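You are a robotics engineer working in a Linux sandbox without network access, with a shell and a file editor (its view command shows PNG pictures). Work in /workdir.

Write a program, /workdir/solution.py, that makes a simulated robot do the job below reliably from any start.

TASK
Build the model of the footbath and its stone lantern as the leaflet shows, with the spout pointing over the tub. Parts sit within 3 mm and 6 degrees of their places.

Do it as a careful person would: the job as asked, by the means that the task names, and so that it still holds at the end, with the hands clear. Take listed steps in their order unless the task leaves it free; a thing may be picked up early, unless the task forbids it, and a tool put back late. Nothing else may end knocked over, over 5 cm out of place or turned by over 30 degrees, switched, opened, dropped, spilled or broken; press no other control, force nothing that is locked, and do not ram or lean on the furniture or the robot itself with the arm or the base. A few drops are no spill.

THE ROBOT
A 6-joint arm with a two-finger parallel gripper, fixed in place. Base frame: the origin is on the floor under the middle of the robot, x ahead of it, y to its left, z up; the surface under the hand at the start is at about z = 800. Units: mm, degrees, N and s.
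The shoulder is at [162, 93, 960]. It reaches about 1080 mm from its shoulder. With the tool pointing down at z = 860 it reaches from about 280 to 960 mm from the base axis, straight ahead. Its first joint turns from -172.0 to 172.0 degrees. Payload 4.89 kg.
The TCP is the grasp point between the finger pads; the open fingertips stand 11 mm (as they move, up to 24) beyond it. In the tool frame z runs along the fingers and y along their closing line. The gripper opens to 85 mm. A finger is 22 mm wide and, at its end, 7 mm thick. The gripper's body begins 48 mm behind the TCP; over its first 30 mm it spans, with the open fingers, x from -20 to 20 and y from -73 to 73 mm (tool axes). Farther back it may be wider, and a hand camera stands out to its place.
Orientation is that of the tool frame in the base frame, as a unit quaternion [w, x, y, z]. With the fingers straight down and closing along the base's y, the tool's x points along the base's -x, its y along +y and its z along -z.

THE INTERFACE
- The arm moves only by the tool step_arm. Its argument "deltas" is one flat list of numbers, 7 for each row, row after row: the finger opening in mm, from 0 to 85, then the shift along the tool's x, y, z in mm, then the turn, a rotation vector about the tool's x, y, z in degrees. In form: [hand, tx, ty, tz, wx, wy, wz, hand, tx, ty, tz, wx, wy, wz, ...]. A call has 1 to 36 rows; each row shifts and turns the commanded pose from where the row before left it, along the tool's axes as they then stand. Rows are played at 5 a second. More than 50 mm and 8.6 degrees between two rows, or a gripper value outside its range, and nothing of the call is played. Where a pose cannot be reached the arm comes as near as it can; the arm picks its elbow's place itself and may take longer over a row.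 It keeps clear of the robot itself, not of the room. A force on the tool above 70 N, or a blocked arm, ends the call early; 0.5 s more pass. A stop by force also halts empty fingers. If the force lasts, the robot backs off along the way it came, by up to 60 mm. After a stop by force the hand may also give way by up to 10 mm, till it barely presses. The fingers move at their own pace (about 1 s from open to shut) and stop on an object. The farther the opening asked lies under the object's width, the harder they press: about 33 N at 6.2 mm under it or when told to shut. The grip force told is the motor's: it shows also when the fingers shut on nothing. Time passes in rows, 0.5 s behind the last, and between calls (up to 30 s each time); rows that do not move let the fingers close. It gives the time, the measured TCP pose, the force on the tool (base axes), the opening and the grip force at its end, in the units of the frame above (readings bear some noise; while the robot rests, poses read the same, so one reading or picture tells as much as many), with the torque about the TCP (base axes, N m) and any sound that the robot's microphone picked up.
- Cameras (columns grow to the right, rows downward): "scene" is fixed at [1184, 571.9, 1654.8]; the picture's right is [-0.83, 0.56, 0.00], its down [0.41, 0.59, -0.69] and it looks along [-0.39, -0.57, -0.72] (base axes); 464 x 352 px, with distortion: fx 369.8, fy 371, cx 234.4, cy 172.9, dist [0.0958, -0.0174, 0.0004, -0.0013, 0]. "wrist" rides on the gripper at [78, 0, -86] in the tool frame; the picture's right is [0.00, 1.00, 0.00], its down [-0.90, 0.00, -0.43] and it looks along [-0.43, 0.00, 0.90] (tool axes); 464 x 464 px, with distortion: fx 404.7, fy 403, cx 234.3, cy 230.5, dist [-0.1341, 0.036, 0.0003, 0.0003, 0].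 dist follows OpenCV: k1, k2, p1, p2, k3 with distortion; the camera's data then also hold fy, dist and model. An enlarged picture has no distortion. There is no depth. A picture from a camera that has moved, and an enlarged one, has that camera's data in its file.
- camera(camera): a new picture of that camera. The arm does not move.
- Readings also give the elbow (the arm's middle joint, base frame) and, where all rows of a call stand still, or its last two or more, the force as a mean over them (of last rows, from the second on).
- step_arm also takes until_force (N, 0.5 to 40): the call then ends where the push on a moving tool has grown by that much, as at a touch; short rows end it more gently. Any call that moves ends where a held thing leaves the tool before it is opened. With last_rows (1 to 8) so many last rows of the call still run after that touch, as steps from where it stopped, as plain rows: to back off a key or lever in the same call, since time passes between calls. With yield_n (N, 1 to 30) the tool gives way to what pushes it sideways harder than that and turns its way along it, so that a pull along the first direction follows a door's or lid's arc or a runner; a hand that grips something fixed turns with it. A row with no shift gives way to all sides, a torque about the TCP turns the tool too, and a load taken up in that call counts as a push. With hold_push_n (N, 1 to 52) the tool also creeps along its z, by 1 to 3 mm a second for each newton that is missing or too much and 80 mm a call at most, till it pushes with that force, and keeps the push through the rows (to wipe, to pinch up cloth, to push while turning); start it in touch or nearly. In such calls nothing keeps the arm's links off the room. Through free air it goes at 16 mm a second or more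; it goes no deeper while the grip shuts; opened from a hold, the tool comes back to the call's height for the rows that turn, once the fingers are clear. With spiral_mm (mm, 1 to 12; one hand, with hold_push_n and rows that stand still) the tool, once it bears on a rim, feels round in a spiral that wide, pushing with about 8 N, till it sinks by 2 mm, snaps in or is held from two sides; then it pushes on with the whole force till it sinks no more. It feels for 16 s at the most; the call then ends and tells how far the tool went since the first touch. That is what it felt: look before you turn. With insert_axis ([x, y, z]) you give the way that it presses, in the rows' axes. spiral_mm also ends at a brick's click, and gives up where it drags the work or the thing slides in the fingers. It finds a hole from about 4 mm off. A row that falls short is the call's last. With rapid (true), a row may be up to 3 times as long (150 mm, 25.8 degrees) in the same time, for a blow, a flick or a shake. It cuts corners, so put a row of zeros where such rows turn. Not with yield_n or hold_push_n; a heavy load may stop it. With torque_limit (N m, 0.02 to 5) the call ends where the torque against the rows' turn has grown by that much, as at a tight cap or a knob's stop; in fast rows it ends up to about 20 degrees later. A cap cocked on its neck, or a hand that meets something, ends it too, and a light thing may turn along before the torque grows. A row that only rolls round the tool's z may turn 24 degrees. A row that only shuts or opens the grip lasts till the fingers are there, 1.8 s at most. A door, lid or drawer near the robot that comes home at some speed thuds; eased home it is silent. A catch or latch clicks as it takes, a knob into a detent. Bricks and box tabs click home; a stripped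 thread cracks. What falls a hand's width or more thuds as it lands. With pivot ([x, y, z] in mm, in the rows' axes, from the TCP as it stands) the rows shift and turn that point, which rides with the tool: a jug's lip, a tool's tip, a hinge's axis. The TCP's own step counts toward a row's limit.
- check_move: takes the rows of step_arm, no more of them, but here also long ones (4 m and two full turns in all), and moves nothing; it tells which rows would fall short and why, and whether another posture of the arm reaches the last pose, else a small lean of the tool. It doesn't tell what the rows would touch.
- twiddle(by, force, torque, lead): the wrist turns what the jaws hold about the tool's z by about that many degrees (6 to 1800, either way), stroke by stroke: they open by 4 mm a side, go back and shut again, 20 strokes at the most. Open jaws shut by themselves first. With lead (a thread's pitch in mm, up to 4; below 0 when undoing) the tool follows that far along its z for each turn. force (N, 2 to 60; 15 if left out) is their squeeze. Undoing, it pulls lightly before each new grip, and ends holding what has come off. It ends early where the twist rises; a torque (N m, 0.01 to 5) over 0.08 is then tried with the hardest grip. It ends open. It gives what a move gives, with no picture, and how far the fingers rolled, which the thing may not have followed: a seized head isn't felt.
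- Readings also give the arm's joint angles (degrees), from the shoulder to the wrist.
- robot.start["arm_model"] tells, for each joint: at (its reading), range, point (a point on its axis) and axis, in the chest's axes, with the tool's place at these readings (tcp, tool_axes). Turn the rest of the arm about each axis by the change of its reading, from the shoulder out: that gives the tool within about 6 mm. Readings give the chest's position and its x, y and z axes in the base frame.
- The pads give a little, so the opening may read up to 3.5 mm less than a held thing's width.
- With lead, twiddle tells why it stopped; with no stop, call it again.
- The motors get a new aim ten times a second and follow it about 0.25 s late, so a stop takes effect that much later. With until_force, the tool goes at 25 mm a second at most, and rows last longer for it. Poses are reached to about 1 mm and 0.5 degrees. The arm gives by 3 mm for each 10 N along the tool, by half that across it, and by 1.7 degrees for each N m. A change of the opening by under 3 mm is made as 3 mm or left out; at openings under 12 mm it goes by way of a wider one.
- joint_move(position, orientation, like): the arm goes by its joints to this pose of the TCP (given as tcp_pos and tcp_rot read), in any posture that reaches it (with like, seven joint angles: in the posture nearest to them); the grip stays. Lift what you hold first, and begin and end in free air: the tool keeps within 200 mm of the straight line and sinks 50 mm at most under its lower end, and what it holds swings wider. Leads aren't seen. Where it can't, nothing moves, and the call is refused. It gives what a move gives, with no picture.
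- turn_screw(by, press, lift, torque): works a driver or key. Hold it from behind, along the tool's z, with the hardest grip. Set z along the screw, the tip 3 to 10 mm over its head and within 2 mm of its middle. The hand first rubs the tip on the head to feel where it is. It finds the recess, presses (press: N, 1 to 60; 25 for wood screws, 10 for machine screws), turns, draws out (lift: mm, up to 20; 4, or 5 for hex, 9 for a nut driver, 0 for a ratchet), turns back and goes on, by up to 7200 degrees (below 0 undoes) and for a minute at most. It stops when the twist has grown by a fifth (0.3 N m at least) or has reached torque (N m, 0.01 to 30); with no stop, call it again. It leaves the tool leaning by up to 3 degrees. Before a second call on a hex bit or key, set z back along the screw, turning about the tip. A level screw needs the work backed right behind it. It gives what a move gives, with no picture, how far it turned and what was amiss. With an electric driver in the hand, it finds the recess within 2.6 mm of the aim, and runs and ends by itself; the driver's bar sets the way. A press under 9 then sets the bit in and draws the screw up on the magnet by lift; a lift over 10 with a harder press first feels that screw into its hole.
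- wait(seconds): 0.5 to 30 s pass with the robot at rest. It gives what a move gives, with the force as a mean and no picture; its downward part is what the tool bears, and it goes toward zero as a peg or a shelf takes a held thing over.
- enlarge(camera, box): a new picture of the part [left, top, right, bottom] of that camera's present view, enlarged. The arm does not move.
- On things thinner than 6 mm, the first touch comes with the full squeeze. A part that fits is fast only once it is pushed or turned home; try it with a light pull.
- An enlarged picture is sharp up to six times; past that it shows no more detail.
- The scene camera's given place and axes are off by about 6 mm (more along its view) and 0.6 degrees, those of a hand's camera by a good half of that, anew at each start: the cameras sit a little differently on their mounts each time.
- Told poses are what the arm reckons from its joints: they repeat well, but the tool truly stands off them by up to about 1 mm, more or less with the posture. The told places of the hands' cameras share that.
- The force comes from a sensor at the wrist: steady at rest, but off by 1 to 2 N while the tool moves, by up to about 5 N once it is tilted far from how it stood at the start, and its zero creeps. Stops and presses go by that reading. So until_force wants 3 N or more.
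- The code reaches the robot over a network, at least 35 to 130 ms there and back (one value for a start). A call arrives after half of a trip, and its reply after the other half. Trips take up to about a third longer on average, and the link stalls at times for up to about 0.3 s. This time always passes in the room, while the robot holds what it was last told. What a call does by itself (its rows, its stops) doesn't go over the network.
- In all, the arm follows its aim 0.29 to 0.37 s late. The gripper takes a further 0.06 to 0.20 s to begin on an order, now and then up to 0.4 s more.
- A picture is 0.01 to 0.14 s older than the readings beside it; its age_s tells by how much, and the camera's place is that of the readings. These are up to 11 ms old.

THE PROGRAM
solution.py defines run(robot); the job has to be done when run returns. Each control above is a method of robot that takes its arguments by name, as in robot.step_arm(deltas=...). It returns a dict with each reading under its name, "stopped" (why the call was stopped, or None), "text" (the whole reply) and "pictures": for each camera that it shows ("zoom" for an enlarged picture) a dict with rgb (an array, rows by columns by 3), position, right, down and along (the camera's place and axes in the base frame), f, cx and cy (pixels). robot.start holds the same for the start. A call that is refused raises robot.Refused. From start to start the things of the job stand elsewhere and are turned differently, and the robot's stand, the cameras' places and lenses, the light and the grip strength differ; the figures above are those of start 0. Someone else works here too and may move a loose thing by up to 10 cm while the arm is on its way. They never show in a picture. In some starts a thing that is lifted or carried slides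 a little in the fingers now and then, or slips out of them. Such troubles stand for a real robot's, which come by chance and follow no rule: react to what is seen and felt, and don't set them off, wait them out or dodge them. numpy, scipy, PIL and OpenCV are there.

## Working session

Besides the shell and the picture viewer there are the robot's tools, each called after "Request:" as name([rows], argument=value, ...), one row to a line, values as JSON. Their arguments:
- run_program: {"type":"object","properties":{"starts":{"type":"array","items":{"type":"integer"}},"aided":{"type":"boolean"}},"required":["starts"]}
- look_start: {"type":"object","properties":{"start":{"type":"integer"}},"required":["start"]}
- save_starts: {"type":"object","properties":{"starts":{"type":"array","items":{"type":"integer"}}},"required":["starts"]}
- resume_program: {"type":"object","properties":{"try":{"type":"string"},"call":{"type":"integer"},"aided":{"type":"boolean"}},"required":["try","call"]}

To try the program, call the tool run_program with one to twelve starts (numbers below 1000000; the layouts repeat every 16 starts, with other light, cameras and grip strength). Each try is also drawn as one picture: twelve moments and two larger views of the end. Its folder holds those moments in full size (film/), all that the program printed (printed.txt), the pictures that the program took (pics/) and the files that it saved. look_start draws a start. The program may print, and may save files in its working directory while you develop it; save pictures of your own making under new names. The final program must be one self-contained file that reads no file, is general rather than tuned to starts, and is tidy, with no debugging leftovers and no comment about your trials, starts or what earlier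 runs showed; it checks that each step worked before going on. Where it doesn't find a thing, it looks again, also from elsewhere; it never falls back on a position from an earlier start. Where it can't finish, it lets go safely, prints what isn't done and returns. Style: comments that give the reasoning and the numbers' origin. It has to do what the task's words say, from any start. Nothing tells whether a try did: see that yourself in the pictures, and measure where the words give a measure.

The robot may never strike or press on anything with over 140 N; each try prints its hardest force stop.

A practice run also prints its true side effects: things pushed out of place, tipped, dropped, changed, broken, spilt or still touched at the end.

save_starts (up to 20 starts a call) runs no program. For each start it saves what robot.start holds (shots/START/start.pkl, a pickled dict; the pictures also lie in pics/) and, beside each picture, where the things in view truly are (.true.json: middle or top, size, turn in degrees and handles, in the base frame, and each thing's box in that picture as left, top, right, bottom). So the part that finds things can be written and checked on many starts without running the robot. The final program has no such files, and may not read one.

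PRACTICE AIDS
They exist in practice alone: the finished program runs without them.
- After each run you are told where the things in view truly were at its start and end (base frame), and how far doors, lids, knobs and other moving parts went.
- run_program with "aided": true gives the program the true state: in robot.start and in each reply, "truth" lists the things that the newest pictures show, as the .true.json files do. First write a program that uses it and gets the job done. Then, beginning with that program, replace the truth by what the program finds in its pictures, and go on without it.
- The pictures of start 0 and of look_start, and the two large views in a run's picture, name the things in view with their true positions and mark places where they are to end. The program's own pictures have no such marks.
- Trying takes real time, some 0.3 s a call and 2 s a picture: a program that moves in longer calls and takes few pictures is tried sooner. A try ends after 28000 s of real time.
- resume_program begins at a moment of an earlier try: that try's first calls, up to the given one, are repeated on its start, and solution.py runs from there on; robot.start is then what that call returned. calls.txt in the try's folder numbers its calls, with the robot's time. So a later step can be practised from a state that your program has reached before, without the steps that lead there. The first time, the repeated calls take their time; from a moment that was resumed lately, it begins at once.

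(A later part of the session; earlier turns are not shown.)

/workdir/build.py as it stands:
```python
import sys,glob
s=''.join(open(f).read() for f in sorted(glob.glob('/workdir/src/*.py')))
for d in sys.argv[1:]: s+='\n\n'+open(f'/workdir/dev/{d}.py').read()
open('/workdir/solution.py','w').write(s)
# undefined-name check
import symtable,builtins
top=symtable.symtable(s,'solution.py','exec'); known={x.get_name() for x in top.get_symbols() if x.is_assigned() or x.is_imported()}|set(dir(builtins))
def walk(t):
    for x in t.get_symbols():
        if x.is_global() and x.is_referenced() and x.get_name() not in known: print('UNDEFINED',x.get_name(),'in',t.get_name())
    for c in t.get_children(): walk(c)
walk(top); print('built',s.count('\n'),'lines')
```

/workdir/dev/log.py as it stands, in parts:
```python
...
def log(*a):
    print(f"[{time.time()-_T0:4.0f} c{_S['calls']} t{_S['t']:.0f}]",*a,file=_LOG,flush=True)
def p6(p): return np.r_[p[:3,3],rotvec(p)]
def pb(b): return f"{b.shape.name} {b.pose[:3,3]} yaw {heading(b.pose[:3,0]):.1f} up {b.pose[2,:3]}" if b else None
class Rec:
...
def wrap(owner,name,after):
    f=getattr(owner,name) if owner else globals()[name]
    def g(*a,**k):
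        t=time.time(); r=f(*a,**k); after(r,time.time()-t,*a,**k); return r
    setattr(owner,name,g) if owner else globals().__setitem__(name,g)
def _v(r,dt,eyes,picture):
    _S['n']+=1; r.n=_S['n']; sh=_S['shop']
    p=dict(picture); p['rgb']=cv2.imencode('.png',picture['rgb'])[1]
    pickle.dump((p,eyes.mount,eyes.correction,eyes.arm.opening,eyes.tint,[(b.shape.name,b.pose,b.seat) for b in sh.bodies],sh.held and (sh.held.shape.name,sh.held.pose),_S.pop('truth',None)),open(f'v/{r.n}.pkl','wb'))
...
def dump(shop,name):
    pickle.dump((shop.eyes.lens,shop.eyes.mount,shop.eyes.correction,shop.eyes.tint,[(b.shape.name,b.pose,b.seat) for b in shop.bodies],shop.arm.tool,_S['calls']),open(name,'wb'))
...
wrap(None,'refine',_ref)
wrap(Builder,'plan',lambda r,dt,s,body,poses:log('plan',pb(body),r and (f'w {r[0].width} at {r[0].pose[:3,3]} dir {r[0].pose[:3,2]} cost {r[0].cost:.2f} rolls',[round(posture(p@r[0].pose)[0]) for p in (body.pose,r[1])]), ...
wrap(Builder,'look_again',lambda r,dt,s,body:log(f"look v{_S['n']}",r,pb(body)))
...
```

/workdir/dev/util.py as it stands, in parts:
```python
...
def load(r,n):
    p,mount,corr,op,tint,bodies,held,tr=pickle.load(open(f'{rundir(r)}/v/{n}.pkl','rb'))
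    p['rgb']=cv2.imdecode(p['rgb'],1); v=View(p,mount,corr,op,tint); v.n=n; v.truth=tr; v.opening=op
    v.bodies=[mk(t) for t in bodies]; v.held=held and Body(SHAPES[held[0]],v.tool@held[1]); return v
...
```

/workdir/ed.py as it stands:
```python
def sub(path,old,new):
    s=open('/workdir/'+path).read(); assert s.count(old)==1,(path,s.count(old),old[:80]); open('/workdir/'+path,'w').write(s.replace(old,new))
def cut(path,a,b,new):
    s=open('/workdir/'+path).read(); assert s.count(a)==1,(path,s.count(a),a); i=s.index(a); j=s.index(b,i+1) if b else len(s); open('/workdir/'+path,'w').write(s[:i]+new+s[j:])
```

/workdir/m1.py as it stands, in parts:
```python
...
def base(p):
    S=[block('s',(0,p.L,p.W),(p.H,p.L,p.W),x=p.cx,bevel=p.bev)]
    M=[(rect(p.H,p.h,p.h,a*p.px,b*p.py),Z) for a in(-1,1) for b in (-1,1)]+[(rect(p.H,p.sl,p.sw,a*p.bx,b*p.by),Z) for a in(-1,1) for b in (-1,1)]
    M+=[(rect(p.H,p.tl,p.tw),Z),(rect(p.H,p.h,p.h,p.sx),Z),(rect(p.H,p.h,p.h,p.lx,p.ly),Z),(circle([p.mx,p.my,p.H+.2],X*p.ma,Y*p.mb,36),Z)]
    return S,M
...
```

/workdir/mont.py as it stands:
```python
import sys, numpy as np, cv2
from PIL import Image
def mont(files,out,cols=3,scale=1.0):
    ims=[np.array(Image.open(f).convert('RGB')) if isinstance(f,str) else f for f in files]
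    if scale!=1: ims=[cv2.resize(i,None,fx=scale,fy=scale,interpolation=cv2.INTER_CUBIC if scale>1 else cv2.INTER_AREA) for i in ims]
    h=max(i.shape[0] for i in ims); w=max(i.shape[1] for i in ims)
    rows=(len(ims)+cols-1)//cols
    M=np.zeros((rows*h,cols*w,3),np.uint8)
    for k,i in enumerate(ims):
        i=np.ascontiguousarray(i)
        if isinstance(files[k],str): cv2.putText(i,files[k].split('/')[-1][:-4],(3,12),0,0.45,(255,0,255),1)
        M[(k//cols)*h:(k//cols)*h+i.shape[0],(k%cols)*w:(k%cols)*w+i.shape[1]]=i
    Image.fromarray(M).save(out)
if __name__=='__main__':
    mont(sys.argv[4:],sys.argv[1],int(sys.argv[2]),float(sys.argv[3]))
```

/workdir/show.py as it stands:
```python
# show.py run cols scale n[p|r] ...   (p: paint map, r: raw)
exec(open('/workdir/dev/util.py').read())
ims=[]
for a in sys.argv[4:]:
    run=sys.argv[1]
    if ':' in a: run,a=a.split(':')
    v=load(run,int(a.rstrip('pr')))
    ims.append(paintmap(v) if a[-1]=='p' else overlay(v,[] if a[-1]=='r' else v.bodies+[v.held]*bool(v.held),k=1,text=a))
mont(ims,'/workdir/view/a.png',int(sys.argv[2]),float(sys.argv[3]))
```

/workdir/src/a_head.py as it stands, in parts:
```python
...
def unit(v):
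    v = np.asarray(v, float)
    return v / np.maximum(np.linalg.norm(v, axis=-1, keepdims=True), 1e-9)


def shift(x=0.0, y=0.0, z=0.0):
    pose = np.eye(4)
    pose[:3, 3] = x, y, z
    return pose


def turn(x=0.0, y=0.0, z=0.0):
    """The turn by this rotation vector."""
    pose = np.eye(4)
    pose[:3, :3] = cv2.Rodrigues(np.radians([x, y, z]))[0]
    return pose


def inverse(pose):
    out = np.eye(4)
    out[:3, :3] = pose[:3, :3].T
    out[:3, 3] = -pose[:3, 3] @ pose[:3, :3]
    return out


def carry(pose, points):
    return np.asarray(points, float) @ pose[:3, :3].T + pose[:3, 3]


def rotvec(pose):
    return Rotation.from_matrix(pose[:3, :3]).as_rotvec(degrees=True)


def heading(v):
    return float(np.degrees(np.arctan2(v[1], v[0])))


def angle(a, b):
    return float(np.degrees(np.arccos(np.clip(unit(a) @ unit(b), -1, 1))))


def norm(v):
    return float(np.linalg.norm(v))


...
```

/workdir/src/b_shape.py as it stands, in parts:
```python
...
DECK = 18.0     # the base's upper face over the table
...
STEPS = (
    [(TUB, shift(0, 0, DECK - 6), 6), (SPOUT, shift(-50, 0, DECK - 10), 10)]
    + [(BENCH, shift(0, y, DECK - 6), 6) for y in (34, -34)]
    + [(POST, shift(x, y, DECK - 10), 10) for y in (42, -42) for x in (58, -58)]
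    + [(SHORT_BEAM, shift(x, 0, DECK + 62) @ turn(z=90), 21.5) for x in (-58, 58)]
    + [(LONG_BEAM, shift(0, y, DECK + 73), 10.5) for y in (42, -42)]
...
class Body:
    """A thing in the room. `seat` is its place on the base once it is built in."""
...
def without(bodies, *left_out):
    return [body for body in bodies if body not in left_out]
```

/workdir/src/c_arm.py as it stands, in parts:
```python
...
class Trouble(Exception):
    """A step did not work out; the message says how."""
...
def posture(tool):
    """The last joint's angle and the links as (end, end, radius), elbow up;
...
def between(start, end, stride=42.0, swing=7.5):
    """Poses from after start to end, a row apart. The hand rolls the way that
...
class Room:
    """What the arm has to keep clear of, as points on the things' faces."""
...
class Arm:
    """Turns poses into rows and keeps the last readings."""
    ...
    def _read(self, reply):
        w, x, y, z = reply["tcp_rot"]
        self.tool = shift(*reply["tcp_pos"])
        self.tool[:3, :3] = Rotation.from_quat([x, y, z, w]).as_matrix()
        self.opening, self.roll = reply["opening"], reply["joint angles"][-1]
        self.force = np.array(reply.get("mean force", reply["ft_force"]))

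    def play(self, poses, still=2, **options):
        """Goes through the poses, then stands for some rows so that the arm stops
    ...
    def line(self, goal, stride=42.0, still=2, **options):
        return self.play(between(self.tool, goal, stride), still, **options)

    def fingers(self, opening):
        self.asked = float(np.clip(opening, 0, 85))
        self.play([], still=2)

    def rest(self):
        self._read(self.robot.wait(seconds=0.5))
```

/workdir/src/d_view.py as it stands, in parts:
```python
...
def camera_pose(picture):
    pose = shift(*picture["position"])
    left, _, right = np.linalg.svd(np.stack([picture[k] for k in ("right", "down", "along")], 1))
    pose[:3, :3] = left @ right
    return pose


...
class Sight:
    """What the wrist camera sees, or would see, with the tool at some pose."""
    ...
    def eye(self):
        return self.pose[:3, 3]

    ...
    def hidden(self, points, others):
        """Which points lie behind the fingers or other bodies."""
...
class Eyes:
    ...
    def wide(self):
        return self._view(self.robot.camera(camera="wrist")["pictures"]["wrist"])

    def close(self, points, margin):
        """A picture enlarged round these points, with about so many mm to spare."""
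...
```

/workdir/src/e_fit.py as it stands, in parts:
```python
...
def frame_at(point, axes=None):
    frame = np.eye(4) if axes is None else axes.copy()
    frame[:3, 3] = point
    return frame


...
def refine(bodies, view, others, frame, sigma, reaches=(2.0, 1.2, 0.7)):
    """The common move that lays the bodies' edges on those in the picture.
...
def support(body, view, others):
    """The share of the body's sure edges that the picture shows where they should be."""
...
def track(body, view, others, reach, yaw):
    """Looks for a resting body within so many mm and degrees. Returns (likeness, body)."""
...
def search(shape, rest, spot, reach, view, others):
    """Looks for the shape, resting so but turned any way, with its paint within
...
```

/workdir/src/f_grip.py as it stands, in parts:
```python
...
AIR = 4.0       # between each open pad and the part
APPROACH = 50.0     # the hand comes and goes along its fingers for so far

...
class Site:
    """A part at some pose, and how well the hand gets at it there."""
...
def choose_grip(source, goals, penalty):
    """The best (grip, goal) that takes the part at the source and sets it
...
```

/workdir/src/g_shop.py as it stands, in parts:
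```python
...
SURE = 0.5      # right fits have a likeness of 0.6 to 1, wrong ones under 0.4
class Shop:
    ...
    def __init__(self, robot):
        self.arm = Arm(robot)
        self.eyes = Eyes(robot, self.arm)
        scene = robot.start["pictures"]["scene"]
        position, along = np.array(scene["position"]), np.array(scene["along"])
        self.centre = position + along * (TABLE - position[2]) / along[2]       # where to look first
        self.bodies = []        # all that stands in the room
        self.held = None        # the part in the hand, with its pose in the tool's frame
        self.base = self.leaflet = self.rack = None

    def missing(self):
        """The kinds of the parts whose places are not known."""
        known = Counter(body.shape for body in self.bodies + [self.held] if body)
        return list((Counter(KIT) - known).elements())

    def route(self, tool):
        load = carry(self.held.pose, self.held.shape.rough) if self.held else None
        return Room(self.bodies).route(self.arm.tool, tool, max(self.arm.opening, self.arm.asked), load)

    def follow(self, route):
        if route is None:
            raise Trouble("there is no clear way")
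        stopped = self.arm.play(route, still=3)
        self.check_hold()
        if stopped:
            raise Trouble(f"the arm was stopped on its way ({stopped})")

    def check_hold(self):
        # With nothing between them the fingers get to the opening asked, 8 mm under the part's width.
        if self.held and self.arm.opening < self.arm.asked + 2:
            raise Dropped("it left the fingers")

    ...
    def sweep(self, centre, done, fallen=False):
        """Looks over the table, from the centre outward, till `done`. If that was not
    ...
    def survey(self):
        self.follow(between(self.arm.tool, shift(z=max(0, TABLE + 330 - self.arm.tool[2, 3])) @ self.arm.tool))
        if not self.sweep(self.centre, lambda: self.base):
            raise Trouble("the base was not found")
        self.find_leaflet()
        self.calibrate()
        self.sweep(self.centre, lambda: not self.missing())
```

Request:
resume_program(try="015_start1", call=260, aided=true)

```text
start 1: the program ran to its end; ended at 556 s after 65 calls; force stops 0; side effects: none; picture: runs/016_start1/film.png
truly, at the start (base frame, mm): model tub middle [819.0, 0.0, 808.0], turned 40.0 degrees; model bench middle [783.0, 181.0, 813.0], turned -119.0 degrees; model bench middle [562.0, -424.0, 813.0], turned 63.0 degrees; model post middle [746.0, -428.0, 855.0], turned 84.0 degrees; model post middle [752.0, -378.0, 855.0], turned 84.0 degrees; model post middle [757.0, -328.0, 855.0], turned 84.0 degrees; model post middle [763.0, -278.0, 855.0], turned 84.0 degrees; bamboo spout middle [816.0, -174.0, 820.0], turned -159.0 degrees; short beam middle [680.0, 171.0, 805.0], turned 20.0 degrees; white gable middle [794.0, -408.0, 833.0], turned 84.0 degrees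; short beam middle [877.0, 155.0, 805.0], turned 102.0 degrees; white gable middle [805.0, -308.0, 833.0], turned 84.0 degrees; long beam middle [883.0, 340.0, 805.0], turned 94.0 degrees; long beam middle [840.0, 399.0, 805.0], turned 91.0 degrees; long beam middle [713.0, 498.0, 805.0], turned 27.0 degrees; model roof middle [610.0, 332.0, 827.0], turned 92.0 degrees
truly, at the end (base frame, mm): model tub middle [675.0, -13.0, 820.0], turned 90.0 degrees; model bench middle [641.0, -12.0, 825.0], turned -90.0 degrees; model bench middle [710.0, -12.0, 825.0], turned 90.0 degrees; model post middle [717.0, -70.0, 855.0], turned 90.0 degrees; model post middle [718.0, 46.0, 855.0], turned 90.0 degrees; model post middle [633.0, 46.0, 855.0], turned 90.0 degrees; short beam middle [676.0, 46.0, 885.0], turned 0.0 degrees; white gable middle [675.0, 46.0, 906.0], turned 0.0 degrees; long beam middle [633.0, -12.0, 896.0], turned 90.0 degrees; model roof middle [676.0, -11.0, 923.0], turned 90.0 degrees; steam vent middle [676.0, -9.0, 958.0], turned 90.0 degrees; stone pillar middle [492.0, -277.0, 823.0], turned 74.0 degrees; stone light box middle [834.0, -117.0, 813.0], turned -119.0 degrees; stone hat middle [809.0, -537.0, 813.0], turned -46.0 degrees; model base middle [676.0, 10.0, 809.0], turned 90.0 degrees; leaflet middle [446.0, 7.0, 933.0], turned 92.0 degrees
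13 gable proud -0.3 sup 0.90 v 4
14 long beam proud -0.1 sup 0.73 v 8
15 roof proud 2.8 sup 0.60 v 12
16 steam vent proud 12.5 sup 0.35 v 16
```

```bash
cd /workdir && export OMP_NUM_THREADS=1 OPENBLAS_NUM_THREADS=1 && sed -n '/STEP 15/,$p' runs/016_start1/log.txt | cut -c1-230; python3 show.py 016_start1 4 0.8 9 10 11 12 13 14 15 16; python3 -c "
exec(open('dev/util.py').read())
for n in (9,12,13,16):
  for t in load('016_start1',n).truth:
    if t['name'] in ('model roof','steam vent','leaflet'): print(n,t)
"
```

```text
[ 142 c293 t502] STEP 15 roof
[ 142 c293 t502] plan roof [608.84 331.87 799.7 ] yaw 92.0 up [0. 0. 1.] ('w 24.0 at [ 0.  0. 65.] dir [ 0.  0. -1.] cost 0.73 rolls', [107, 76]) 0.1s
[ 144 c295 t505] look v9 True roof [608.71 330.6  799.76] yaw 92.0 up [ 0. -0.  1.]
[ 144 c295 t505] plan roof [608.71 330.6  799.76] yaw 92.0 up [ 0. -0.  1.] ('w 24.0 at [ 0.  0. 65.] dir [ 0.  0. -1.] cost 0.73 rolls', [107, 76]) 0.1s
[ 146 c297 t510]     step_arm 8 {'until_force': 6} -> - tcp [608.4 330.6 864.6] F [-0.58  0.33 -0.07] op 31.9 []
[ 149 c299 t515] took; opening 23.9 held vs grip [-0.02  0.    0.04  0.   -0.15  0.  ]
[ 153 c301 t519]   refine v10 roof [-0.35 -0.69 -0.04 -0.29 -0.01  0.23] sup 0.84 0.0s
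[ 153 c301 t519]   refine v10 base [ 0.01 -0.21  0.03  0.   -0.    0.02] sup 0.41 0.1s
[ 156 c303 t521]   refine v11 roof [-0.01 -0.07 -0.06 -0.07  0.    0.02] sup 0.84 0.0s
[ 156 c303 t521]   refine v11 base [ 0.04  0.16 -0.    0.   -0.   -0.01] sup 0.42 0.1s
[ 161 c305 t525]     step_arm 8 {'until_force': 10} -> stopped in row 8: the force on the tool changed by as much as was asked tcp [675.4 -11.6 961.3] F [-0.1  0.2  1.7] op 23.9 []
[ 164 c306 t526]     wait 0 {'seconds': 0.5} -> - tcp [675.5 -11.7 961.5] F [-0.23  0.55  1.01] op 23.9 []
[ 169 c309 t530] STEP 16 steam vent
[ 169 c309 t530] plan steam vent [ 681.68 -200.19  799.72] yaw 35.1 up [ 0. -0.  1.] ('w 46.0 at [ 0.    0.   45.14] dir [ 0.  0. -1.] cost 0.73 rolls', [25, -14]) 0.2s
[ 171 c311 t533] look v13 True steam vent [ 681.4  -200.24  799.81] yaw 35.2 up [ 0. -0.  1.]
[ 171 c311 t533] plan steam vent [ 681.4  -200.24  799.81] yaw 35.2 up [ 0. -0.  1.] ('w 46.0 at [ 0.    0.   45.14] dir [ 0.  0. -1.] cost 0.73 rolls', [25, -14]) 0.1s
[ 173 c313 t538]     step_arm 7 {'until_force': 6} -> - tcp [ 681.4 -199.9  844.7] F [-0.36  0.25  0.69] op 54.0 []
[ 176 c315 t542] took; opening 46.0 held vs grip [-0.27  0.   -0.05  0.   -0.53  0.  ]
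[ 179 c317 t546]   refine v14 steam vent [-0.1  -0.45 -0.05  0.03 -0.02  0.27] sup 0.96 0.0s
[ 179 c317 t546]   refine v14 base [ 1.19 -0.16  0.59 -0.01  0.01  0.61] sup 0.90 0.1s
[ 181 c319 t548]   refine v15 steam vent [-0.03 -0.14 -0.05 -0.06 -0.02  0.07] sup 0.98 0.0s
[ 181 c319 t548]   refine v15 base [ 0.08  0.31  0.13 -0.01  0.    0.33] sup 0.00 0.1s
[ 188 c321 t551]     step_arm 8 {'until_force': 10} -> stopped in row 4: the force on the tool changed by as much as was asked tcp [674.4 -11.3 994.4] F [-0.4  0.3  1.4] op 46.0 []
[ 193 c322 t552]     wait 0 {'seconds': 0.5} -> - tcp [674.4 -11.3 994.5] F [-0.4   0.21  0.71] op 46.0 []
9 {'name': 'model roof', 'centre': [610.0, 332.0, 827.0], 'size': [172.0, 132.0, 53.0], 'yaw': 92.0, 'tilt': 0, 'foot_top_z': [800.0, 853.0]}
12 {'name': 'model roof', 'centre': [676.0, -11.0, 923.0], 'size': [172.0, 132.0, 53.0], 'yaw': 90.0, 'tilt': 2, 'foot_top_z': [893.0, 953.0]}
13 {'name': 'model roof', 'centre': [676.0, -11.0, 923.0], 'size': [172.0, 132.0, 53.0], 'yaw': 90.0, 'tilt': 2, 'foot_top_z': [893.0, 953.0]}
16 {'name': 'model roof', 'centre': [676.0, -11.0, 923.0], 'size': [172.0, 132.0, 53.0], 'yaw': 90.0, 'tilt': 2, 'foot_top_z': [893.0, 953.0]}
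```

View /workdir/view/a.png

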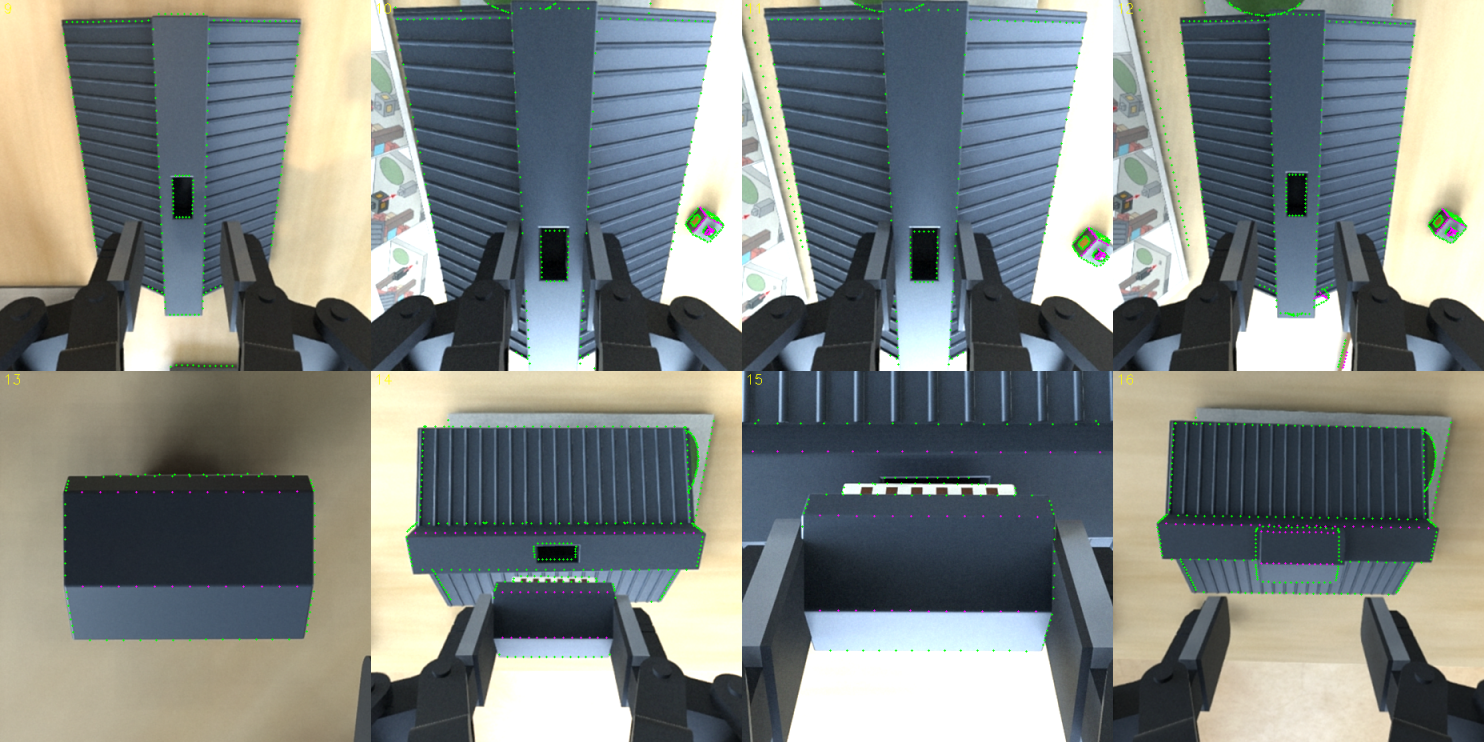

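```bash
cd /workdir && cat > dev/under.py <<'EOF'
def run(robot):
    robot=Rec(robot); arm=Arm(robot); arm.asked=16
    cam=robot.camera(camera='scene')['pictures']['scene']; C=camera_pose(cam)
    arm.line(shift(z=250)@arm.tool)
    p=C[:3,3]+C[:3,2]*480
    z=unit(C[:3,3]-p); t=arm.tool.copy()
    t=turn(*unit(np.cross(t[:3,2],z))*(angle(t[:3,2],z)-15))@t; t[:3,3]=p
    print(arm.line(t,still=4),p6(arm.tool),p6(t),arm.opening)
    out=[]
    for k in range(3):
        pic=robot.enlarge(camera='scene',box=[134,76,334,276])['pictures']['zoom']; out.append((pic,arm.tool))
        if k==0: arm.line(arm.tool@turn(y=25),still=4)
        if k==1: arm.line(arm.tool@turn(y=-50),still=4)
    pickle.dump(out,open('under.pkl','wb'))
EOF
python3 build.py log under
```

```text
built 1466 lines
```

Request:
resume_program(try="016_start1", call=299, aided=true)

```text
start 1: the program ran to its end; ended at 523 s after 8 calls; force stops 0; side effects: fb roof is still touched; footbath leaflet is still touched; picture: runs/017_start1/film.png
truly, at the start (base frame, mm): model tub middle [819.0, 0.0, 808.0], turned 40.0 degrees; model bench middle [783.0, 181.0, 813.0], turned -119.0 degrees; model bench middle [562.0, -424.0, 813.0], turned 63.0 degrees; model post middle [746.0, -428.0, 855.0], turned 84.0 degrees; model post middle [752.0, -378.0, 855.0], turned 84.0 degrees; model post middle [757.0, -328.0, 855.0], turned 84.0 degrees; model post middle [763.0, -278.0, 855.0], turned 84.0 degrees; bamboo spout middle [816.0, -174.0, 820.0], turned -159.0 degrees; short beam middle [680.0, 171.0, 805.0], turned 20.0 degrees; white gable middle [794.0, -408.0, 833.0], turned 84.0 degrees; short beam middle [877.0, 155.0, 805.0], turned 102.0 degrees; white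 gable middle [805.0, -308.0, 833.0], turned 84.0 degrees; long beam middle [883.0, 340.0, 805.0], turned 94.0 degrees; long beam middle [840.0, 399.0, 805.0], turned 91.0 degrees; long beam middle [713.0, 498.0, 805.0], turned 27.0 degrees; model roof middle [610.0, 332.0, 827.0], turned 92.0 degrees
truly, at the end (base frame, mm): model post middle [717.0, -70.0, 855.0], turned 90.0 degrees; model post middle [633.0, -70.0, 855.0], turned 90.0 degrees; short beam middle [675.0, -70.0, 885.0], turned 0.0 degrees; white gable middle [675.0, -70.0, 906.0], turned 180.0 degrees; long beam middle [633.0, -12.0, 896.0], turned 90.0 degrees; long beam middle [717.0, -12.0, 896.0], turned 90.0 degrees; long beam middle [675.0, -12.0, 927.0], turned -90.0 degrees; model roof middle [974.0, 443.0, 1287.0], turned 144.0 degrees; steam vent middle [683.0, -201.0, 819.0], turned 35.0 degrees; stone light box middle [834.0, -117.0, 813.0], turned -119.0 degrees; stone hat middle [809.0, -537.0, 813.0], turned -46.0 degrees
stopped in row 15: the arm was blocked (upper arm on something outside); the commanded pose is now the measured one [ 951.7   407.6  1269.9   -81.88  -85.31 -123.76] [1027.35  422.87 1286.36  -63.26  -65.08 -143.18] 23.9
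```

```bash
cd /workdir && python3 -c "
exec(open('dev/util.py').read())
o=pickle.load(open('runs/017_start1/under.pkl','rb'))
print(o[0][0]['rgb'].shape)
mont([(255*(p['rgb']/255.)**0.5).astype(np.uint8) for p,t in o],'view/a.png',3,1.1)"
```

```text
(354, 464, 3)
```

View /workdir/view/a.png

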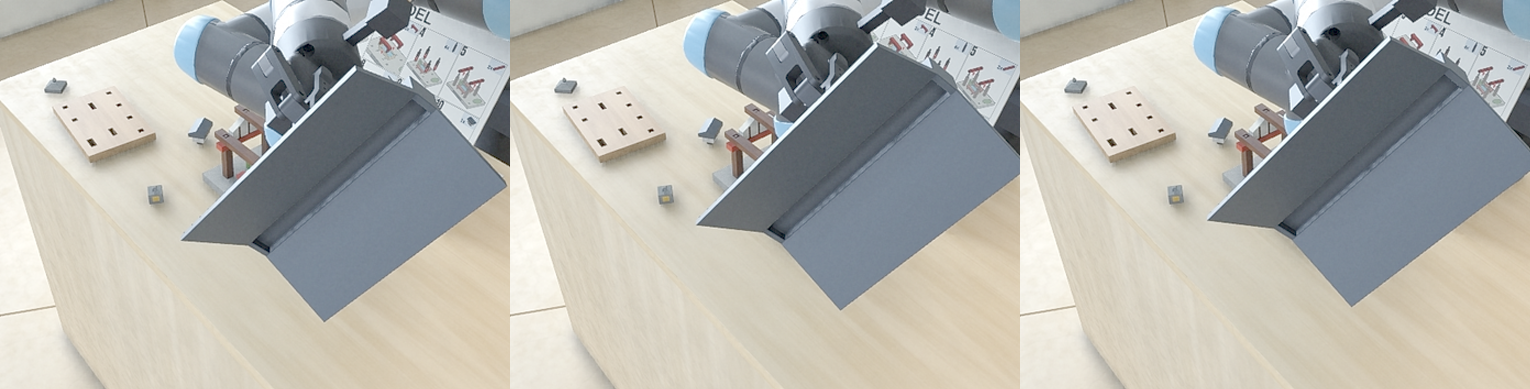

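```bash
cd /workdir && cat > dev/roofmap.py <<'EOF'
def run(robot):
    robot=Rec(robot); arm=Arm(robot); arm.asked=16
    t0=arm.tool.copy(); t0[2,3]=967.5; print(p6(t0))
    for d in [(0,-3),(0,-2),(0,-1.3),(0,-.7),(0,0),(0,1),(-2,-.8),(-1.2,-.8),(-.6,-.8),(.6,-.8),(1.2,-.8),(2,-.8)]:
        t=shift(*d)@t0; arm.line(t); a=arm.tool[:3,3].copy()
        arm.line(shift(z=-13)@t,stride=1.2,still=0,until_force=4); arm.rest()
        print(d,a[:2]-t0[:2,3],'z',arm.tool[2,3],arm.force,robot.last['moment'],rotvec(inverse(t0)@arm.tool)); arm.line(t,still=0)
    t=shift(1.5,1)@t0; arm.line(t); arm.line(shift(z=-13)@t,stride=1.2,still=0,until_force=4)
    arm.play([],still=4,hold_push_n=10,spiral_mm=4); print(robot.last['text'])
EOF
python3 build.py log roofmap
```

```text
built 1461 lines
```

Request:
resume_program(try="016_start1", call=303, aided=true)

```text
start 1: the program ran to its end; ended at 612 s after 51 calls; force stops 0; side effects: fb roof is still touched; picture: runs/018_start1/film.png
truly, at the start (base frame, mm): model tub middle [819.0, 0.0, 808.0], turned 40.0 degrees; model bench middle [783.0, 181.0, 813.0], turned -119.0 degrees; model bench middle [562.0, -424.0, 813.0], turned 63.0 degrees; model post middle [746.0, -428.0, 855.0], turned 84.0 degrees; model post middle [752.0, -378.0, 855.0], turned 84.0 degrees; model post middle [757.0, -328.0, 855.0], turned 84.0 degrees; model post middle [763.0, -278.0, 855.0], turned 84.0 degrees; bamboo spout middle [816.0, -174.0, 820.0], turned -159.0 degrees; short beam middle [680.0, 171.0, 805.0], turned 20.0 degrees; white gable middle [794.0, -408.0, 833.0], turned 84.0 degrees; short beam middle [877.0, 155.0, 805.0], turned 102.0 degrees; white gable middle [805.0, -308.0, 833.0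], turned 84.0 degrees; long beam middle [883.0, 340.0, 805.0], turned 94.0 degrees; long beam middle [840.0, 399.0, 805.0], turned 91.0 degrees; long beam middle [713.0, 498.0, 805.0], turned 27.0 degrees; model roof middle [610.0, 332.0, 827.0], turned 92.0 degrees
truly, at the end (base frame, mm): model tub middle [675.0, -13.0, 820.0], turned 90.0 degrees; model bench middle [641.0, -12.0, 825.0], turned -90.0 degrees; model bench middle [710.0, -12.0, 825.0], turned 90.0 degrees; model post middle [718.0, -70.0, 855.0], turned 91.0 degrees; model post middle [718.0, 46.0, 855.0], turned 90.0 degrees; model post middle [634.0, 46.0, 855.0], turned 90.0 degrees; short beam middle [677.0, 46.0, 886.0], turned 0.0 degrees; long beam middle [635.0, -12.0, 897.0], turned 90.0 degrees; model roof middle [677.0, -9.0, 923.0], turned 90.0 degrees; steam vent middle [683.0, -201.0, 819.0], turned 35.0 degrees; stone light box middle [834.0, -117.0, 813.0], turned -119.0 degrees; stone hat middle [809.0, -537.0, 813.0], turned -46.0 degrees; model base middle [676.0, 10.0, 809.0], turned 90.0 degrees; leaflet middle [446.0, 7.0, 933.0], turned 92.0 degrees; parts holder middle [799.0, -358.0, 809.0], turned 83.0 degrees
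[ 674.3   -11.8   967.5  -126.78 -127.13   -0.  ]
(0, -3) [ 0.1 -3.1] z 962.6 [-0.29  0.62  0.34] [-0.06, -0.05, 0.0] [-0.08  0.08 -0.  ]
(0, -2) [ 0.  -1.4] z 958.9 [-0.5   1.07  0.26] [-0.16, -0.03, 0.02] [-0.08 -0.41  0.  ]
(0, -1.3) [ 0.2 -1.6] z 958.6 [-0.3  -0.03  0.71] [-0.1, -0.1, 0.03] [-0.16 -0.65  0.08]
(0, -0.7) [-0.5 -0.9] z 958.9 [-0.09  0.32  1.01] [-0.19, -0.01, 0.01] [ 0.08 -0.08  0.16]
(0, 0) [-0.2 -0.3] z 964.5 [-0.47 -0.03 -0.1 ] [-0.08, -0.06, 0.01] [-0.16 -0.16  0.  ]
(0, 1) [-0.3  0.5] z 963.7 [-0.3   0.38  0.19] [-0.12, -0.03, 0.0] [-0.16 -0.16  0.16]
(-2, -0.8) [-1.9 -1.2] z 964.8 [-0.2   0.66  0.51] [-0.18, -0.05, 0.03] [ 0.   -0.16  0.  ]
(-1.2, -0.8) [-1.4 -1. ] z 964.1 [0.59 0.41 0.48] [-0.09, 0.0, 0.0] [0. 0. 0.]
(-0.6, -0.8) [-1.4 -0.9] z 958.2 [-0.13  1.04  1.06] [-0.22, -0.02, 0.02] [ 0.   -0.16  0.  ]
(0.6, -0.8) [ 0.8 -0.5] z 958.1 [-0.47  0.84  0.98] [-0.19, -0.06, 0.02] [ 0.   -0.16  0.  ]
(1.2, -0.8) [ 1.5 -0.7] z 964.4 [-0.59  0.48  0.63] [-0.11, 0.01, 0.02] [ 0.08 -0.24  0.  ]
(2, -0.8) [ 1.8 -1. ] z 964.2 [-0.67  0.65  0.4 ] [-0.15, -0.06, 0.02] [-0.24 -0.08 -0.  ]
time_s: 611.5
tcp_pos: [677.0, -8.5, 961.0]
tcp_rot: [0.007, 0.705, 0.709, -0.01]
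ft_force: [-2.2, 1.1, 6.5]
mean force: [-0.57, 0.41, 7.16]
moment: [-0.17, 0.04, 0.03]
opening: 23.9
grip_force: 36.3
joint angles: [-12.7, 19.9, 0.0, 93.7, 113.6, 91.5, 77.0]
elbow: [203.0, -25.1, 1360.0]
joints allow a turn about the tool's z of: [90.0, -250.0]
the tool went since the first touch: [1.0, 1.4, -3.0]
chest position: [-0.3, -0.1, 959.9]
chest axes: [[1.0, 0.0, 0.0002], [0.0, 1.0, 0.0], [-0.0002, 0.0, 1.0]]
```

```bash
cd /workdir && cat > dev/pos.py <<'EOF'
def run(robot):
    robot=Rec(robot); arm=Arm(robot); arm.asked=16
    cmd=arm.tool.copy(); rng=np.random.default_rng(0)
    def go(d,n=1,still=2,**k):
        nonlocal cmd
        l=np.array(d,float)@cmd[:3,:3]; cmd=shift(*d)@cmd
        arm._read(robot.step_arm(deltas=[16,*map(float,l/n),0,0,0]*n+[16,0,0,0,0,0,0]*still,**k)); e=arm.tool[:3,3]-cmd[:3,3]
        arm.rest(); print(np.array(d),e,arm.tool[:3,3]-cmd[:3,3],rotvec(arm.tool@inverse(cmd)))
    go((0,0,0)); go((0,0,20),2); go((0,0,0))
    for k in range(4): go((.3,0,0))
    for k in range(4): go((0,.3,0))
    for k in range(4): go((0,-.3,0))
    for k in range(3): go((0,0,-10),5,until_force=5); go((0,0,10))
    for k in range(4): go((0,0,-2))
EOF
python3 build.py log pos
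```

```text
built 1466 lines
```

Request:
resume_program(try="016_start1", call=303, aided=true)

```text
start 1: the program ran to its end; ended at 587 s after 50 calls; force stops 0; side effects: fb roof is still touched; picture: runs/019_start1/film.png
truly, at the start (base frame, mm): model tub middle [819.0, 0.0, 808.0], turned 40.0 degrees; model bench middle [783.0, 181.0, 813.0], turned -119.0 degrees; model bench middle [562.0, -424.0, 813.0], turned 63.0 degrees; model post middle [746.0, -428.0, 855.0], turned 84.0 degrees; model post middle [752.0, -378.0, 855.0], turned 84.0 degrees; model post middle [757.0, -328.0, 855.0], turned 84.0 degrees; model post middle [763.0, -278.0, 855.0], turned 84.0 degrees; bamboo spout middle [816.0, -174.0, 820.0], turned -159.0 degrees; short beam middle [680.0, 171.0, 805.0], turned 20.0 degrees; white gable middle [794.0, -408.0, 833.0], turned 84.0 degrees; short beam middle [877.0, 155.0, 805.0], turned 102.0 degrees; white gable middle [805.0, -308.0, 833.0], turned 84.0 degrees; long beam middle [883.0, 340.0, 805.0], turned 94.0 degrees; long beam middle [840.0, 399.0, 805.0], turned 91.0 degrees; long beam middle [713.0, 498.0, 805.0], turned 27.0 degrees; model roof middle [610.0, 332.0, 827.0], turned 92.0 degrees
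truly, at the end (base frame, mm): model tub middle [675.0, -13.0, 820.0], turned 90.0 degrees; model bench middle [641.0, -12.0, 825.0], turned -90.0 degrees; model bench middle [710.0, -12.0, 825.0], turned 90.0 degrees; model post middle [717.0, -70.0, 855.0], turned 90.0 degrees; model post middle [718.0, 46.0, 855.0], turned 90.0 degrees; model post middle [633.0, 46.0, 855.0], turned 90.0 degrees; short beam middle [675.0, -70.0, 885.0], turned 0.0 degrees; short beam middle [676.0, 46.0, 885.0], turned 0.0 degrees; white gable middle [675.0, 46.0, 906.0], turned 0.0 degrees; long beam middle [633.0, -12.0, 896.0], turned 90.0 degrees; long beam middle [717.0, -12.0, 896.0], turned 90.0 degrees; long beam middle [675.0, -12.0, 927.0], turned -90.0 degrees; model roof middle [676.0, -10.0, 947.0], turned 90.0 degrees; steam vent middle [683.0, -201.0, 819.0], turned 35.0 degrees; stone light box middle [834.0, -117.0, 813.0], turned -119.0 degrees; stone hat middle [809.0, -537.0, 813.0], turned -46.0 degrees
[0 0 0] [ 0.1 -0.1  0. ] [ 0.1 -0.1  0. ] [0. 0. 0.]
[ 0  0 20] [-0.4  0.5  0.2] [-0.4  0.5  0.2] [0. 0. 0.]
[0 0 0] [-0.4  0.5  0.2] [-0.4  0.5  0.2] [0. 0. 0.]
[0.3 0.  0. ] [-0.7  0.5  0.2] [-0.7  0.5  0.2] [0. 0. 0.]
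[0.3 0.  0. ] [-0.4  0.   0.2] [-0.4  0.   0.2] [0. 0. 0.]
[0.3 0.  0. ] [-0.7  0.   0.2] [-0.7  0.   0.2] [0. 0. 0.]
[0.3 0.  0. ] [0.6 0.4 0. ] [0.6 0.4 0. ] [0. 0. 0.]
[0.  0.3 0. ] [0.6 0.1 0.1] [0.6 0.1 0.1] [0. 0. 0.]
[0.  0.3 0. ] [0.1 0.1 0.2] [0.1 0.1 0.2] [0. 0. 0.]
[0.  0.3 0. ] [ 0.1 -0.2  0.2] [ 0.2 -0.2  0.2] [0. 0. 0.]
[0.  0.3 0. ] [ 0.3 -0.4  0.2] [ 0.2 -0.4  0.2] [0. 0. 0.]
[ 0.  -0.3  0. ] [ 0.2 -0.2  0.2] [ 0.3 -0.2  0.2] [0. 0. 0.]
[ 0.  -0.3  0. ] [0.2 0.1 0.2] [0.2 0.1 0.2] [0. 0. 0.]
[ 0.  -0.3  0. ] [0.3 0.4 0.2] [0.3 0.5 0.2] [0. 0. 0.]
[ 0.  -0.3  0. ] [0.2 0.7 0.2] [0.3 0.7 0.2] [0. 0. 0.]
[  0   0 -10] [-0.1  0.9  0.7] [-0.1  0.9  0.7] [0. 0. 0.]
[ 0  0 10] [0.1 0.6 0.4] [0.1 0.6 0.4] [0. 0. 0.]
[  0   0 -10] [0.2 0.7 0.9] [0.2 0.7 0.9] [0. 0. 0.]
[ 0  0 10] [-0.1  0.8  0.2] [-0.1  0.8  0.2] [0. 0. 0.]
[  0   0 -10] [0.1 0.9 0.8] [0.1 0.9 0.8] [0. 0. 0.]
[ 0  0 10] [-0.3  1.   0.1] [-0.3  1.   0.1] [0. 0. 0.]
[ 0  0 -2] [-0.1  1.  -0.1] [-0.1  1.   0. ] [0. 0. 0.]
[ 0  0 -2] [-0.2  0.9  0.8] [-0.2  0.9  0.8] [0. 0. 0.]
[ 0  0 -2] [-0.2  0.9  0.6] [-0.2  0.9  0.6] [0. 0. 0.]
[ 0  0 -2] [-0.2  1.   0.1] [-0.2  1.   0.1] [0. 0. 0.]
```

```bash
cd /workdir
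cat > src/h_build.py <<'EOF'


# --------------------------------------------------------- handling things

class Handler(Shop):
    """Picks things up, sets them down, and moves aside what is in the way."""

    def __init__(self, robot):
        super().__init__(robot)
        self.grip = None

    def plan(self, body, poses, others=None):
        """A grip that takes the body and sets it at one of these poses: (grip, pose) or None."""
        others = without(others or self.bodies, body)
        room = Room(others)

        def penalty(grip, goal):
            postures = [posture(pose @ grip.pose) for pose in (body.pose, goal.body.pose)]
            rolls = [self.arm.roll] + [found[0] if found else 0 for found in postures]
            # The camera has to see the joint, and the less the hand rolls the better.
            sight = Sight(np.eye(4), shift(z=20) @ goal.body.pose @ grip.pose @ self.eyes.mount, 1, (0, 0), (0, 0), [])
            blind = sight.hidden(carry(goal.body.pose, goal.body.shape.middle)[None] + 15 * Z, others)[0]
            return 3 * blind + 0.002 * np.abs(np.diff(rolls)).sum()

        found = choose_grip(Site(body, room), [Site(Body(body.shape, pose), room) for pose in poses], penalty)
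        return found and (found[0], found[1].body.pose)

    def look_again(self, body, reach):
        """Measures a loose part anew from where the hand is. Returns whether it is still there."""
        others = without(self.bodies, body)
        score, seen = track(body, self.eyes.close(body.corners, 12), others, reach, 1.3 * reach)
        if score > SURE:
            body.pose = seen.pose
        return score > SURE

    def take(self, body, poses):
        """Picks the body up so that it can be set at one of the poses, and returns that pose."""
        arm = self.arm
        for attempt in range(4):
            found = self.plan(body, poses)
            if not found:
                raise Trouble("no grip on it is clear")
            self.grip, goal = found
            tool = body.pose @ self.grip.pose
            off = inverse(arm.tool) @ tool @ shift(z=-APPROACH)
            if attempt and norm(off[:3, 3]) < 20 and norm(rotvec(off)) < 12:
                break
            arm.asked = self.grip.opening
            self.go(tool @ shift(z=-APPROACH))
            if not self.look_again(body, 7):
                self.forget(body)
                raise Trouble("it is no longer where it was")
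        self.reach_round(tool)
        if not self.look_again(body, 2):
            self.withdraw()
            self.forget(body)
            raise Trouble("it was moved as the hand came")
        self.squeeze()
        # The pads centre and square the part; along them it stays where it was.
        off = inverse(arm.tool) @ body.pose @ self.grip.pose
        self.held = Body(body.shape, shift(off[0, 3], 0, off[2, 3]) @ turn(y=rotvec(off)[1]) @ inverse(self.grip.pose))
        self.forget(body)
        self.follow(between(arm.tool, shift(z=APPROACH) @ arm.tool, 10))
        return goal

    def reach_round(self, tool):
        """Brings the open fingers round a thing, along their length."""
        self.go(tool @ shift(z=-APPROACH))
        if self.arm.line(tool, stride=10, until_force=5):
            self.arm.line(tool @ shift(z=-APPROACH))
            raise Trouble("the fingers met something on their way down")

    def squeeze(self):
        self.arm.fingers(self.grip.width - SQUEEZE)
        if not -3.5 < self.arm.opening - self.grip.width < 2:
            self.withdraw()
            raise Trouble("the fingers did not close on its sides")

    def withdraw(self):
        if self.arm.asked < self.grip.opening:
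            self.arm.fingers(self.grip.opening)
        self.arm.line(self.arm.tool @ shift(z=-APPROACH), stride=15)

    def let_go(self):
        body = Body(self.held.shape, self.arm.tool @ self.held.pose)
        self.held = None
        self.bodies.append(body)
        self.withdraw()
        return body

    def lower(self, tool, force):
        """Goes straight down till the held part bears with that force. Returns how far above the tool pose it got."""
        arm = self.arm
        arm.line(shift(z=tool[2, 3] - arm.tool[2, 3] - 3 - 0.3 * force) @ arm.tool, 1.5, 1, until_force=force)
        self.check_hold()
        return arm.tool[2, 3] - tool[2, 3]

    def look_in_hand(self, view):
        part = Body(self.held.shape, view.tool @ self.held.pose)
        frame = view.tool @ shift(*self.grip.contact)
        part.pose = refine([part], view, self.bodies, frame, (0.4, 0.5, 0.1, 0.2, 0.1, 0.4), (1.2, 0.7)) @ part.pose
        self.held.pose = inverse(view.tool) @ part.pose
        return part


# --------------------------------------------------------------- building

# Where to try a joint, nearest first: each takes an error of about 1 mm. The camera
# judges least well along the tool's x.
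PROBES = sorted(((1.5 * (i + j / 2), 1.3 * j, 0) for i in range(-4, 5) for j in range(-2, 3)),
                key=lambda at: np.hypot(at[0], 1.6 * at[1]))[:19]


class Builder(Handler):
    """Sets the parts into the model."""

    def model(self):
        return [self.base] + [body for body in self.bodies if body.seat is not None]

    def insert(self, seat, depth):
        """Sets the held part into its seat on the base. It is home when it bears at the seat's height."""
        arm, model = self.arm, self.model()
        self.go(shift(z=APPROACH) @ self.base.pose @ seat @ inverse(self.held.pose))
        view = self.eyes.wide()
        move = refine(model, view, [self.look_in_hand(view)], frame_at(self.base.middle), (1, 1, 0.2, 0.02, 0.02, 0.3))
        for body in model:
            body.pose = move @ body.pose
        goal = self.base.pose @ seat
        for probe in PROBES:
            self.follow(between(arm.tool, shift(z=depth + 4) @ goal @ inverse(self.held.pose), 12))
            corners = carry(goal, self.held.shape.corners)
            view = self.eyes.close(np.vstack([corners, corners + (depth + 4) * Z]), 15)
            move = refine(model, view, [self.look_in_hand(view)], frame_at(goal[:3, 3]), (0.7, 0.7, 0.2, 0.02, 0.02, 0.2))
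            goal = move @ self.base.pose @ seat
            tool = goal @ inverse(self.held.pose)
            tool = shift(*carry(turn(z=heading(tool[:3, 0])), probe)) @ tool
            arm.settle(shift(z=depth + 3) @ tool)
            proud = self.lower(tool, 4)
            if 1.2 < proud < depth - 1.5:
                proud = self.lower(tool, 14)
            if proud < 1.8:
                return goal, proud
            arm.line(shift(z=depth + 4 - proud) @ arm.tool, 8, 0)
        raise Trouble("it did not go into its joint")

    def build_step(self, shape, seat, depth):
        if shape in self.missing():
            self.sweep(self.last_seen, lambda: shape not in self.missing())
        body = min((body for body in self.bodies if body.shape is shape and body.seat is None),
                   key=lambda body: norm(body.middle - self.base.middle))
        seat = inverse(self.base.pose) @ self.take(body, [self.base.pose @ seat @ like for like in shape.likes])
        goal, proud = self.insert(seat, depth)
        body = self.let_go()
        body.seat, body.pose = seat, self.base.pose @ seat
        return body, proud
EOF
cat > e1.py <<'EOF'
from ed import *
sub('src/f_grip.py','APPROACH = 50.0 ','SQUEEZE = 8.0       # asked under the part\'s width: the full grip comes at 6.2 mm\nAPPROACH = 50.0 ')
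sub('src/c_arm.py','''    def fingers(self''','''    def settle(self, goal):
        """The joints stick, by up to 0.7 mm at the tool: asks again for what is missing."""
        for _ in range(3):
            self.line(goal)
            if norm((self.tool - goal)[:2, 3]) < 0.35:
                return

    def fingers(self''')
sub('src/g_shop.py','''    def route(self, tool):''','''    def forget(self, body):
        self.bodies.remove(body)
        self.last_seen = body.middle

    def go(self, tool):
        self.follow(self.route(tool))

    def route(self, tool):''')
sub('src/g_shop.py','''        self.bodies = []  ''','''        self.last_seen = self.centre        # where the part was that last went missing
        self.bodies = []  ''')
cut('dev/log.py',"wrap(Builder,'plan'",None,'''wrap(Handler,'plan',lambda r,dt,s,body,poses,*a:log('plan',pb(body),r and (f'w {r[0].width} at {r[0].pose[:3,3]} dir {r[0].pose[:3,2]} cost {r[0].cost:.2f} rolls',[round(posture(p@r[0].pose)[0]) for p in (body.pose,r[1])]),f'{dt:.1f}s'))
def _tr(r,dt,body,view,others,reach,yaw):
    if view.n==_S['n'] and body in _S['shop'].bodies: log(f'  track v{view.n} {r[0]:.2f}',pb(r[1]),'moved',r[1].middle-body.middle)
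wrap(None,'track',_tr)
wrap(Handler,'take',lambda r,dt,s,body,poses:log('took; opening',s.arm.opening,'held vs grip',p6(s.held.pose@s.grip.pose)))
wrap(Handler,'lower',lambda r,dt,s,tool,force:log(f'  lower {force}: proud {r:.1f} off',(s.arm.tool-tool)[:2,3]))
_TN={'tub':'model tub','bench':'model bench','post':'model post','spout':'bamboo spout','gable':'white gable','roof':'model roof','light box':'stone light box'}
def true_of(b):
    c=[t for t in _S.get('tr') or [] if t['name']==_TN.get(b.shape.name,b.shape.name)]
    if not c: return None
    t=min(c,key=lambda t:norm(t['centre']-b.middle)); return f"TRUE off {(t['centre']-b.middle).round(1)} tilt {t['tilt']} (mine {angle(b.pose[:3,2],Z):.0f})"
wrap(Handler,'look_in_hand',lambda r,dt,s,view:log(f'  inhand v{view.n}',true_of(r)))
''')
sub('dev/log.py',"    p=dict(picture);","    _S['tr']=_S.get('truth'); p=dict(picture);")
EOF
python3 e1.py; cat > dev/try1.py <<'EOF'
def run(robot):
    robot=Rec(robot); shop=Builder(robot); out=[]
    try:
        shop.survey(); dump(shop,'state0.pkl')
        for k,(shape,seat,depth) in enumerate(STEPS):
            log('STEP',k,shape.name)
            for a in range(3):
                try: body,proud=shop.build_step(shape,seat,depth); break
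                except Trouble as e:
                    print(k,shape.name,e,'call',_S['calls']); log('TROUBLE',e); dump(shop,f'trouble{k}.pkl')
                    if shop.held or a==2: shop.eyes.wide(); robot.camera(camera='scene'); log(_S.get('truth')); return
            v=shop.eyes.wide(); out.append(round(float(proud),1)); log('DONE sup %.2f'%support(body,v,without(shop.bodies,body)),'v',v.n,true_of(body)); dump(shop,f'state{k+1}.pkl')
    except Exception: print(traceback.format_exc()[-500:])
    finally: print(out)
EOF
python3 build.py log try1
```

```text
built 1529 lines
```

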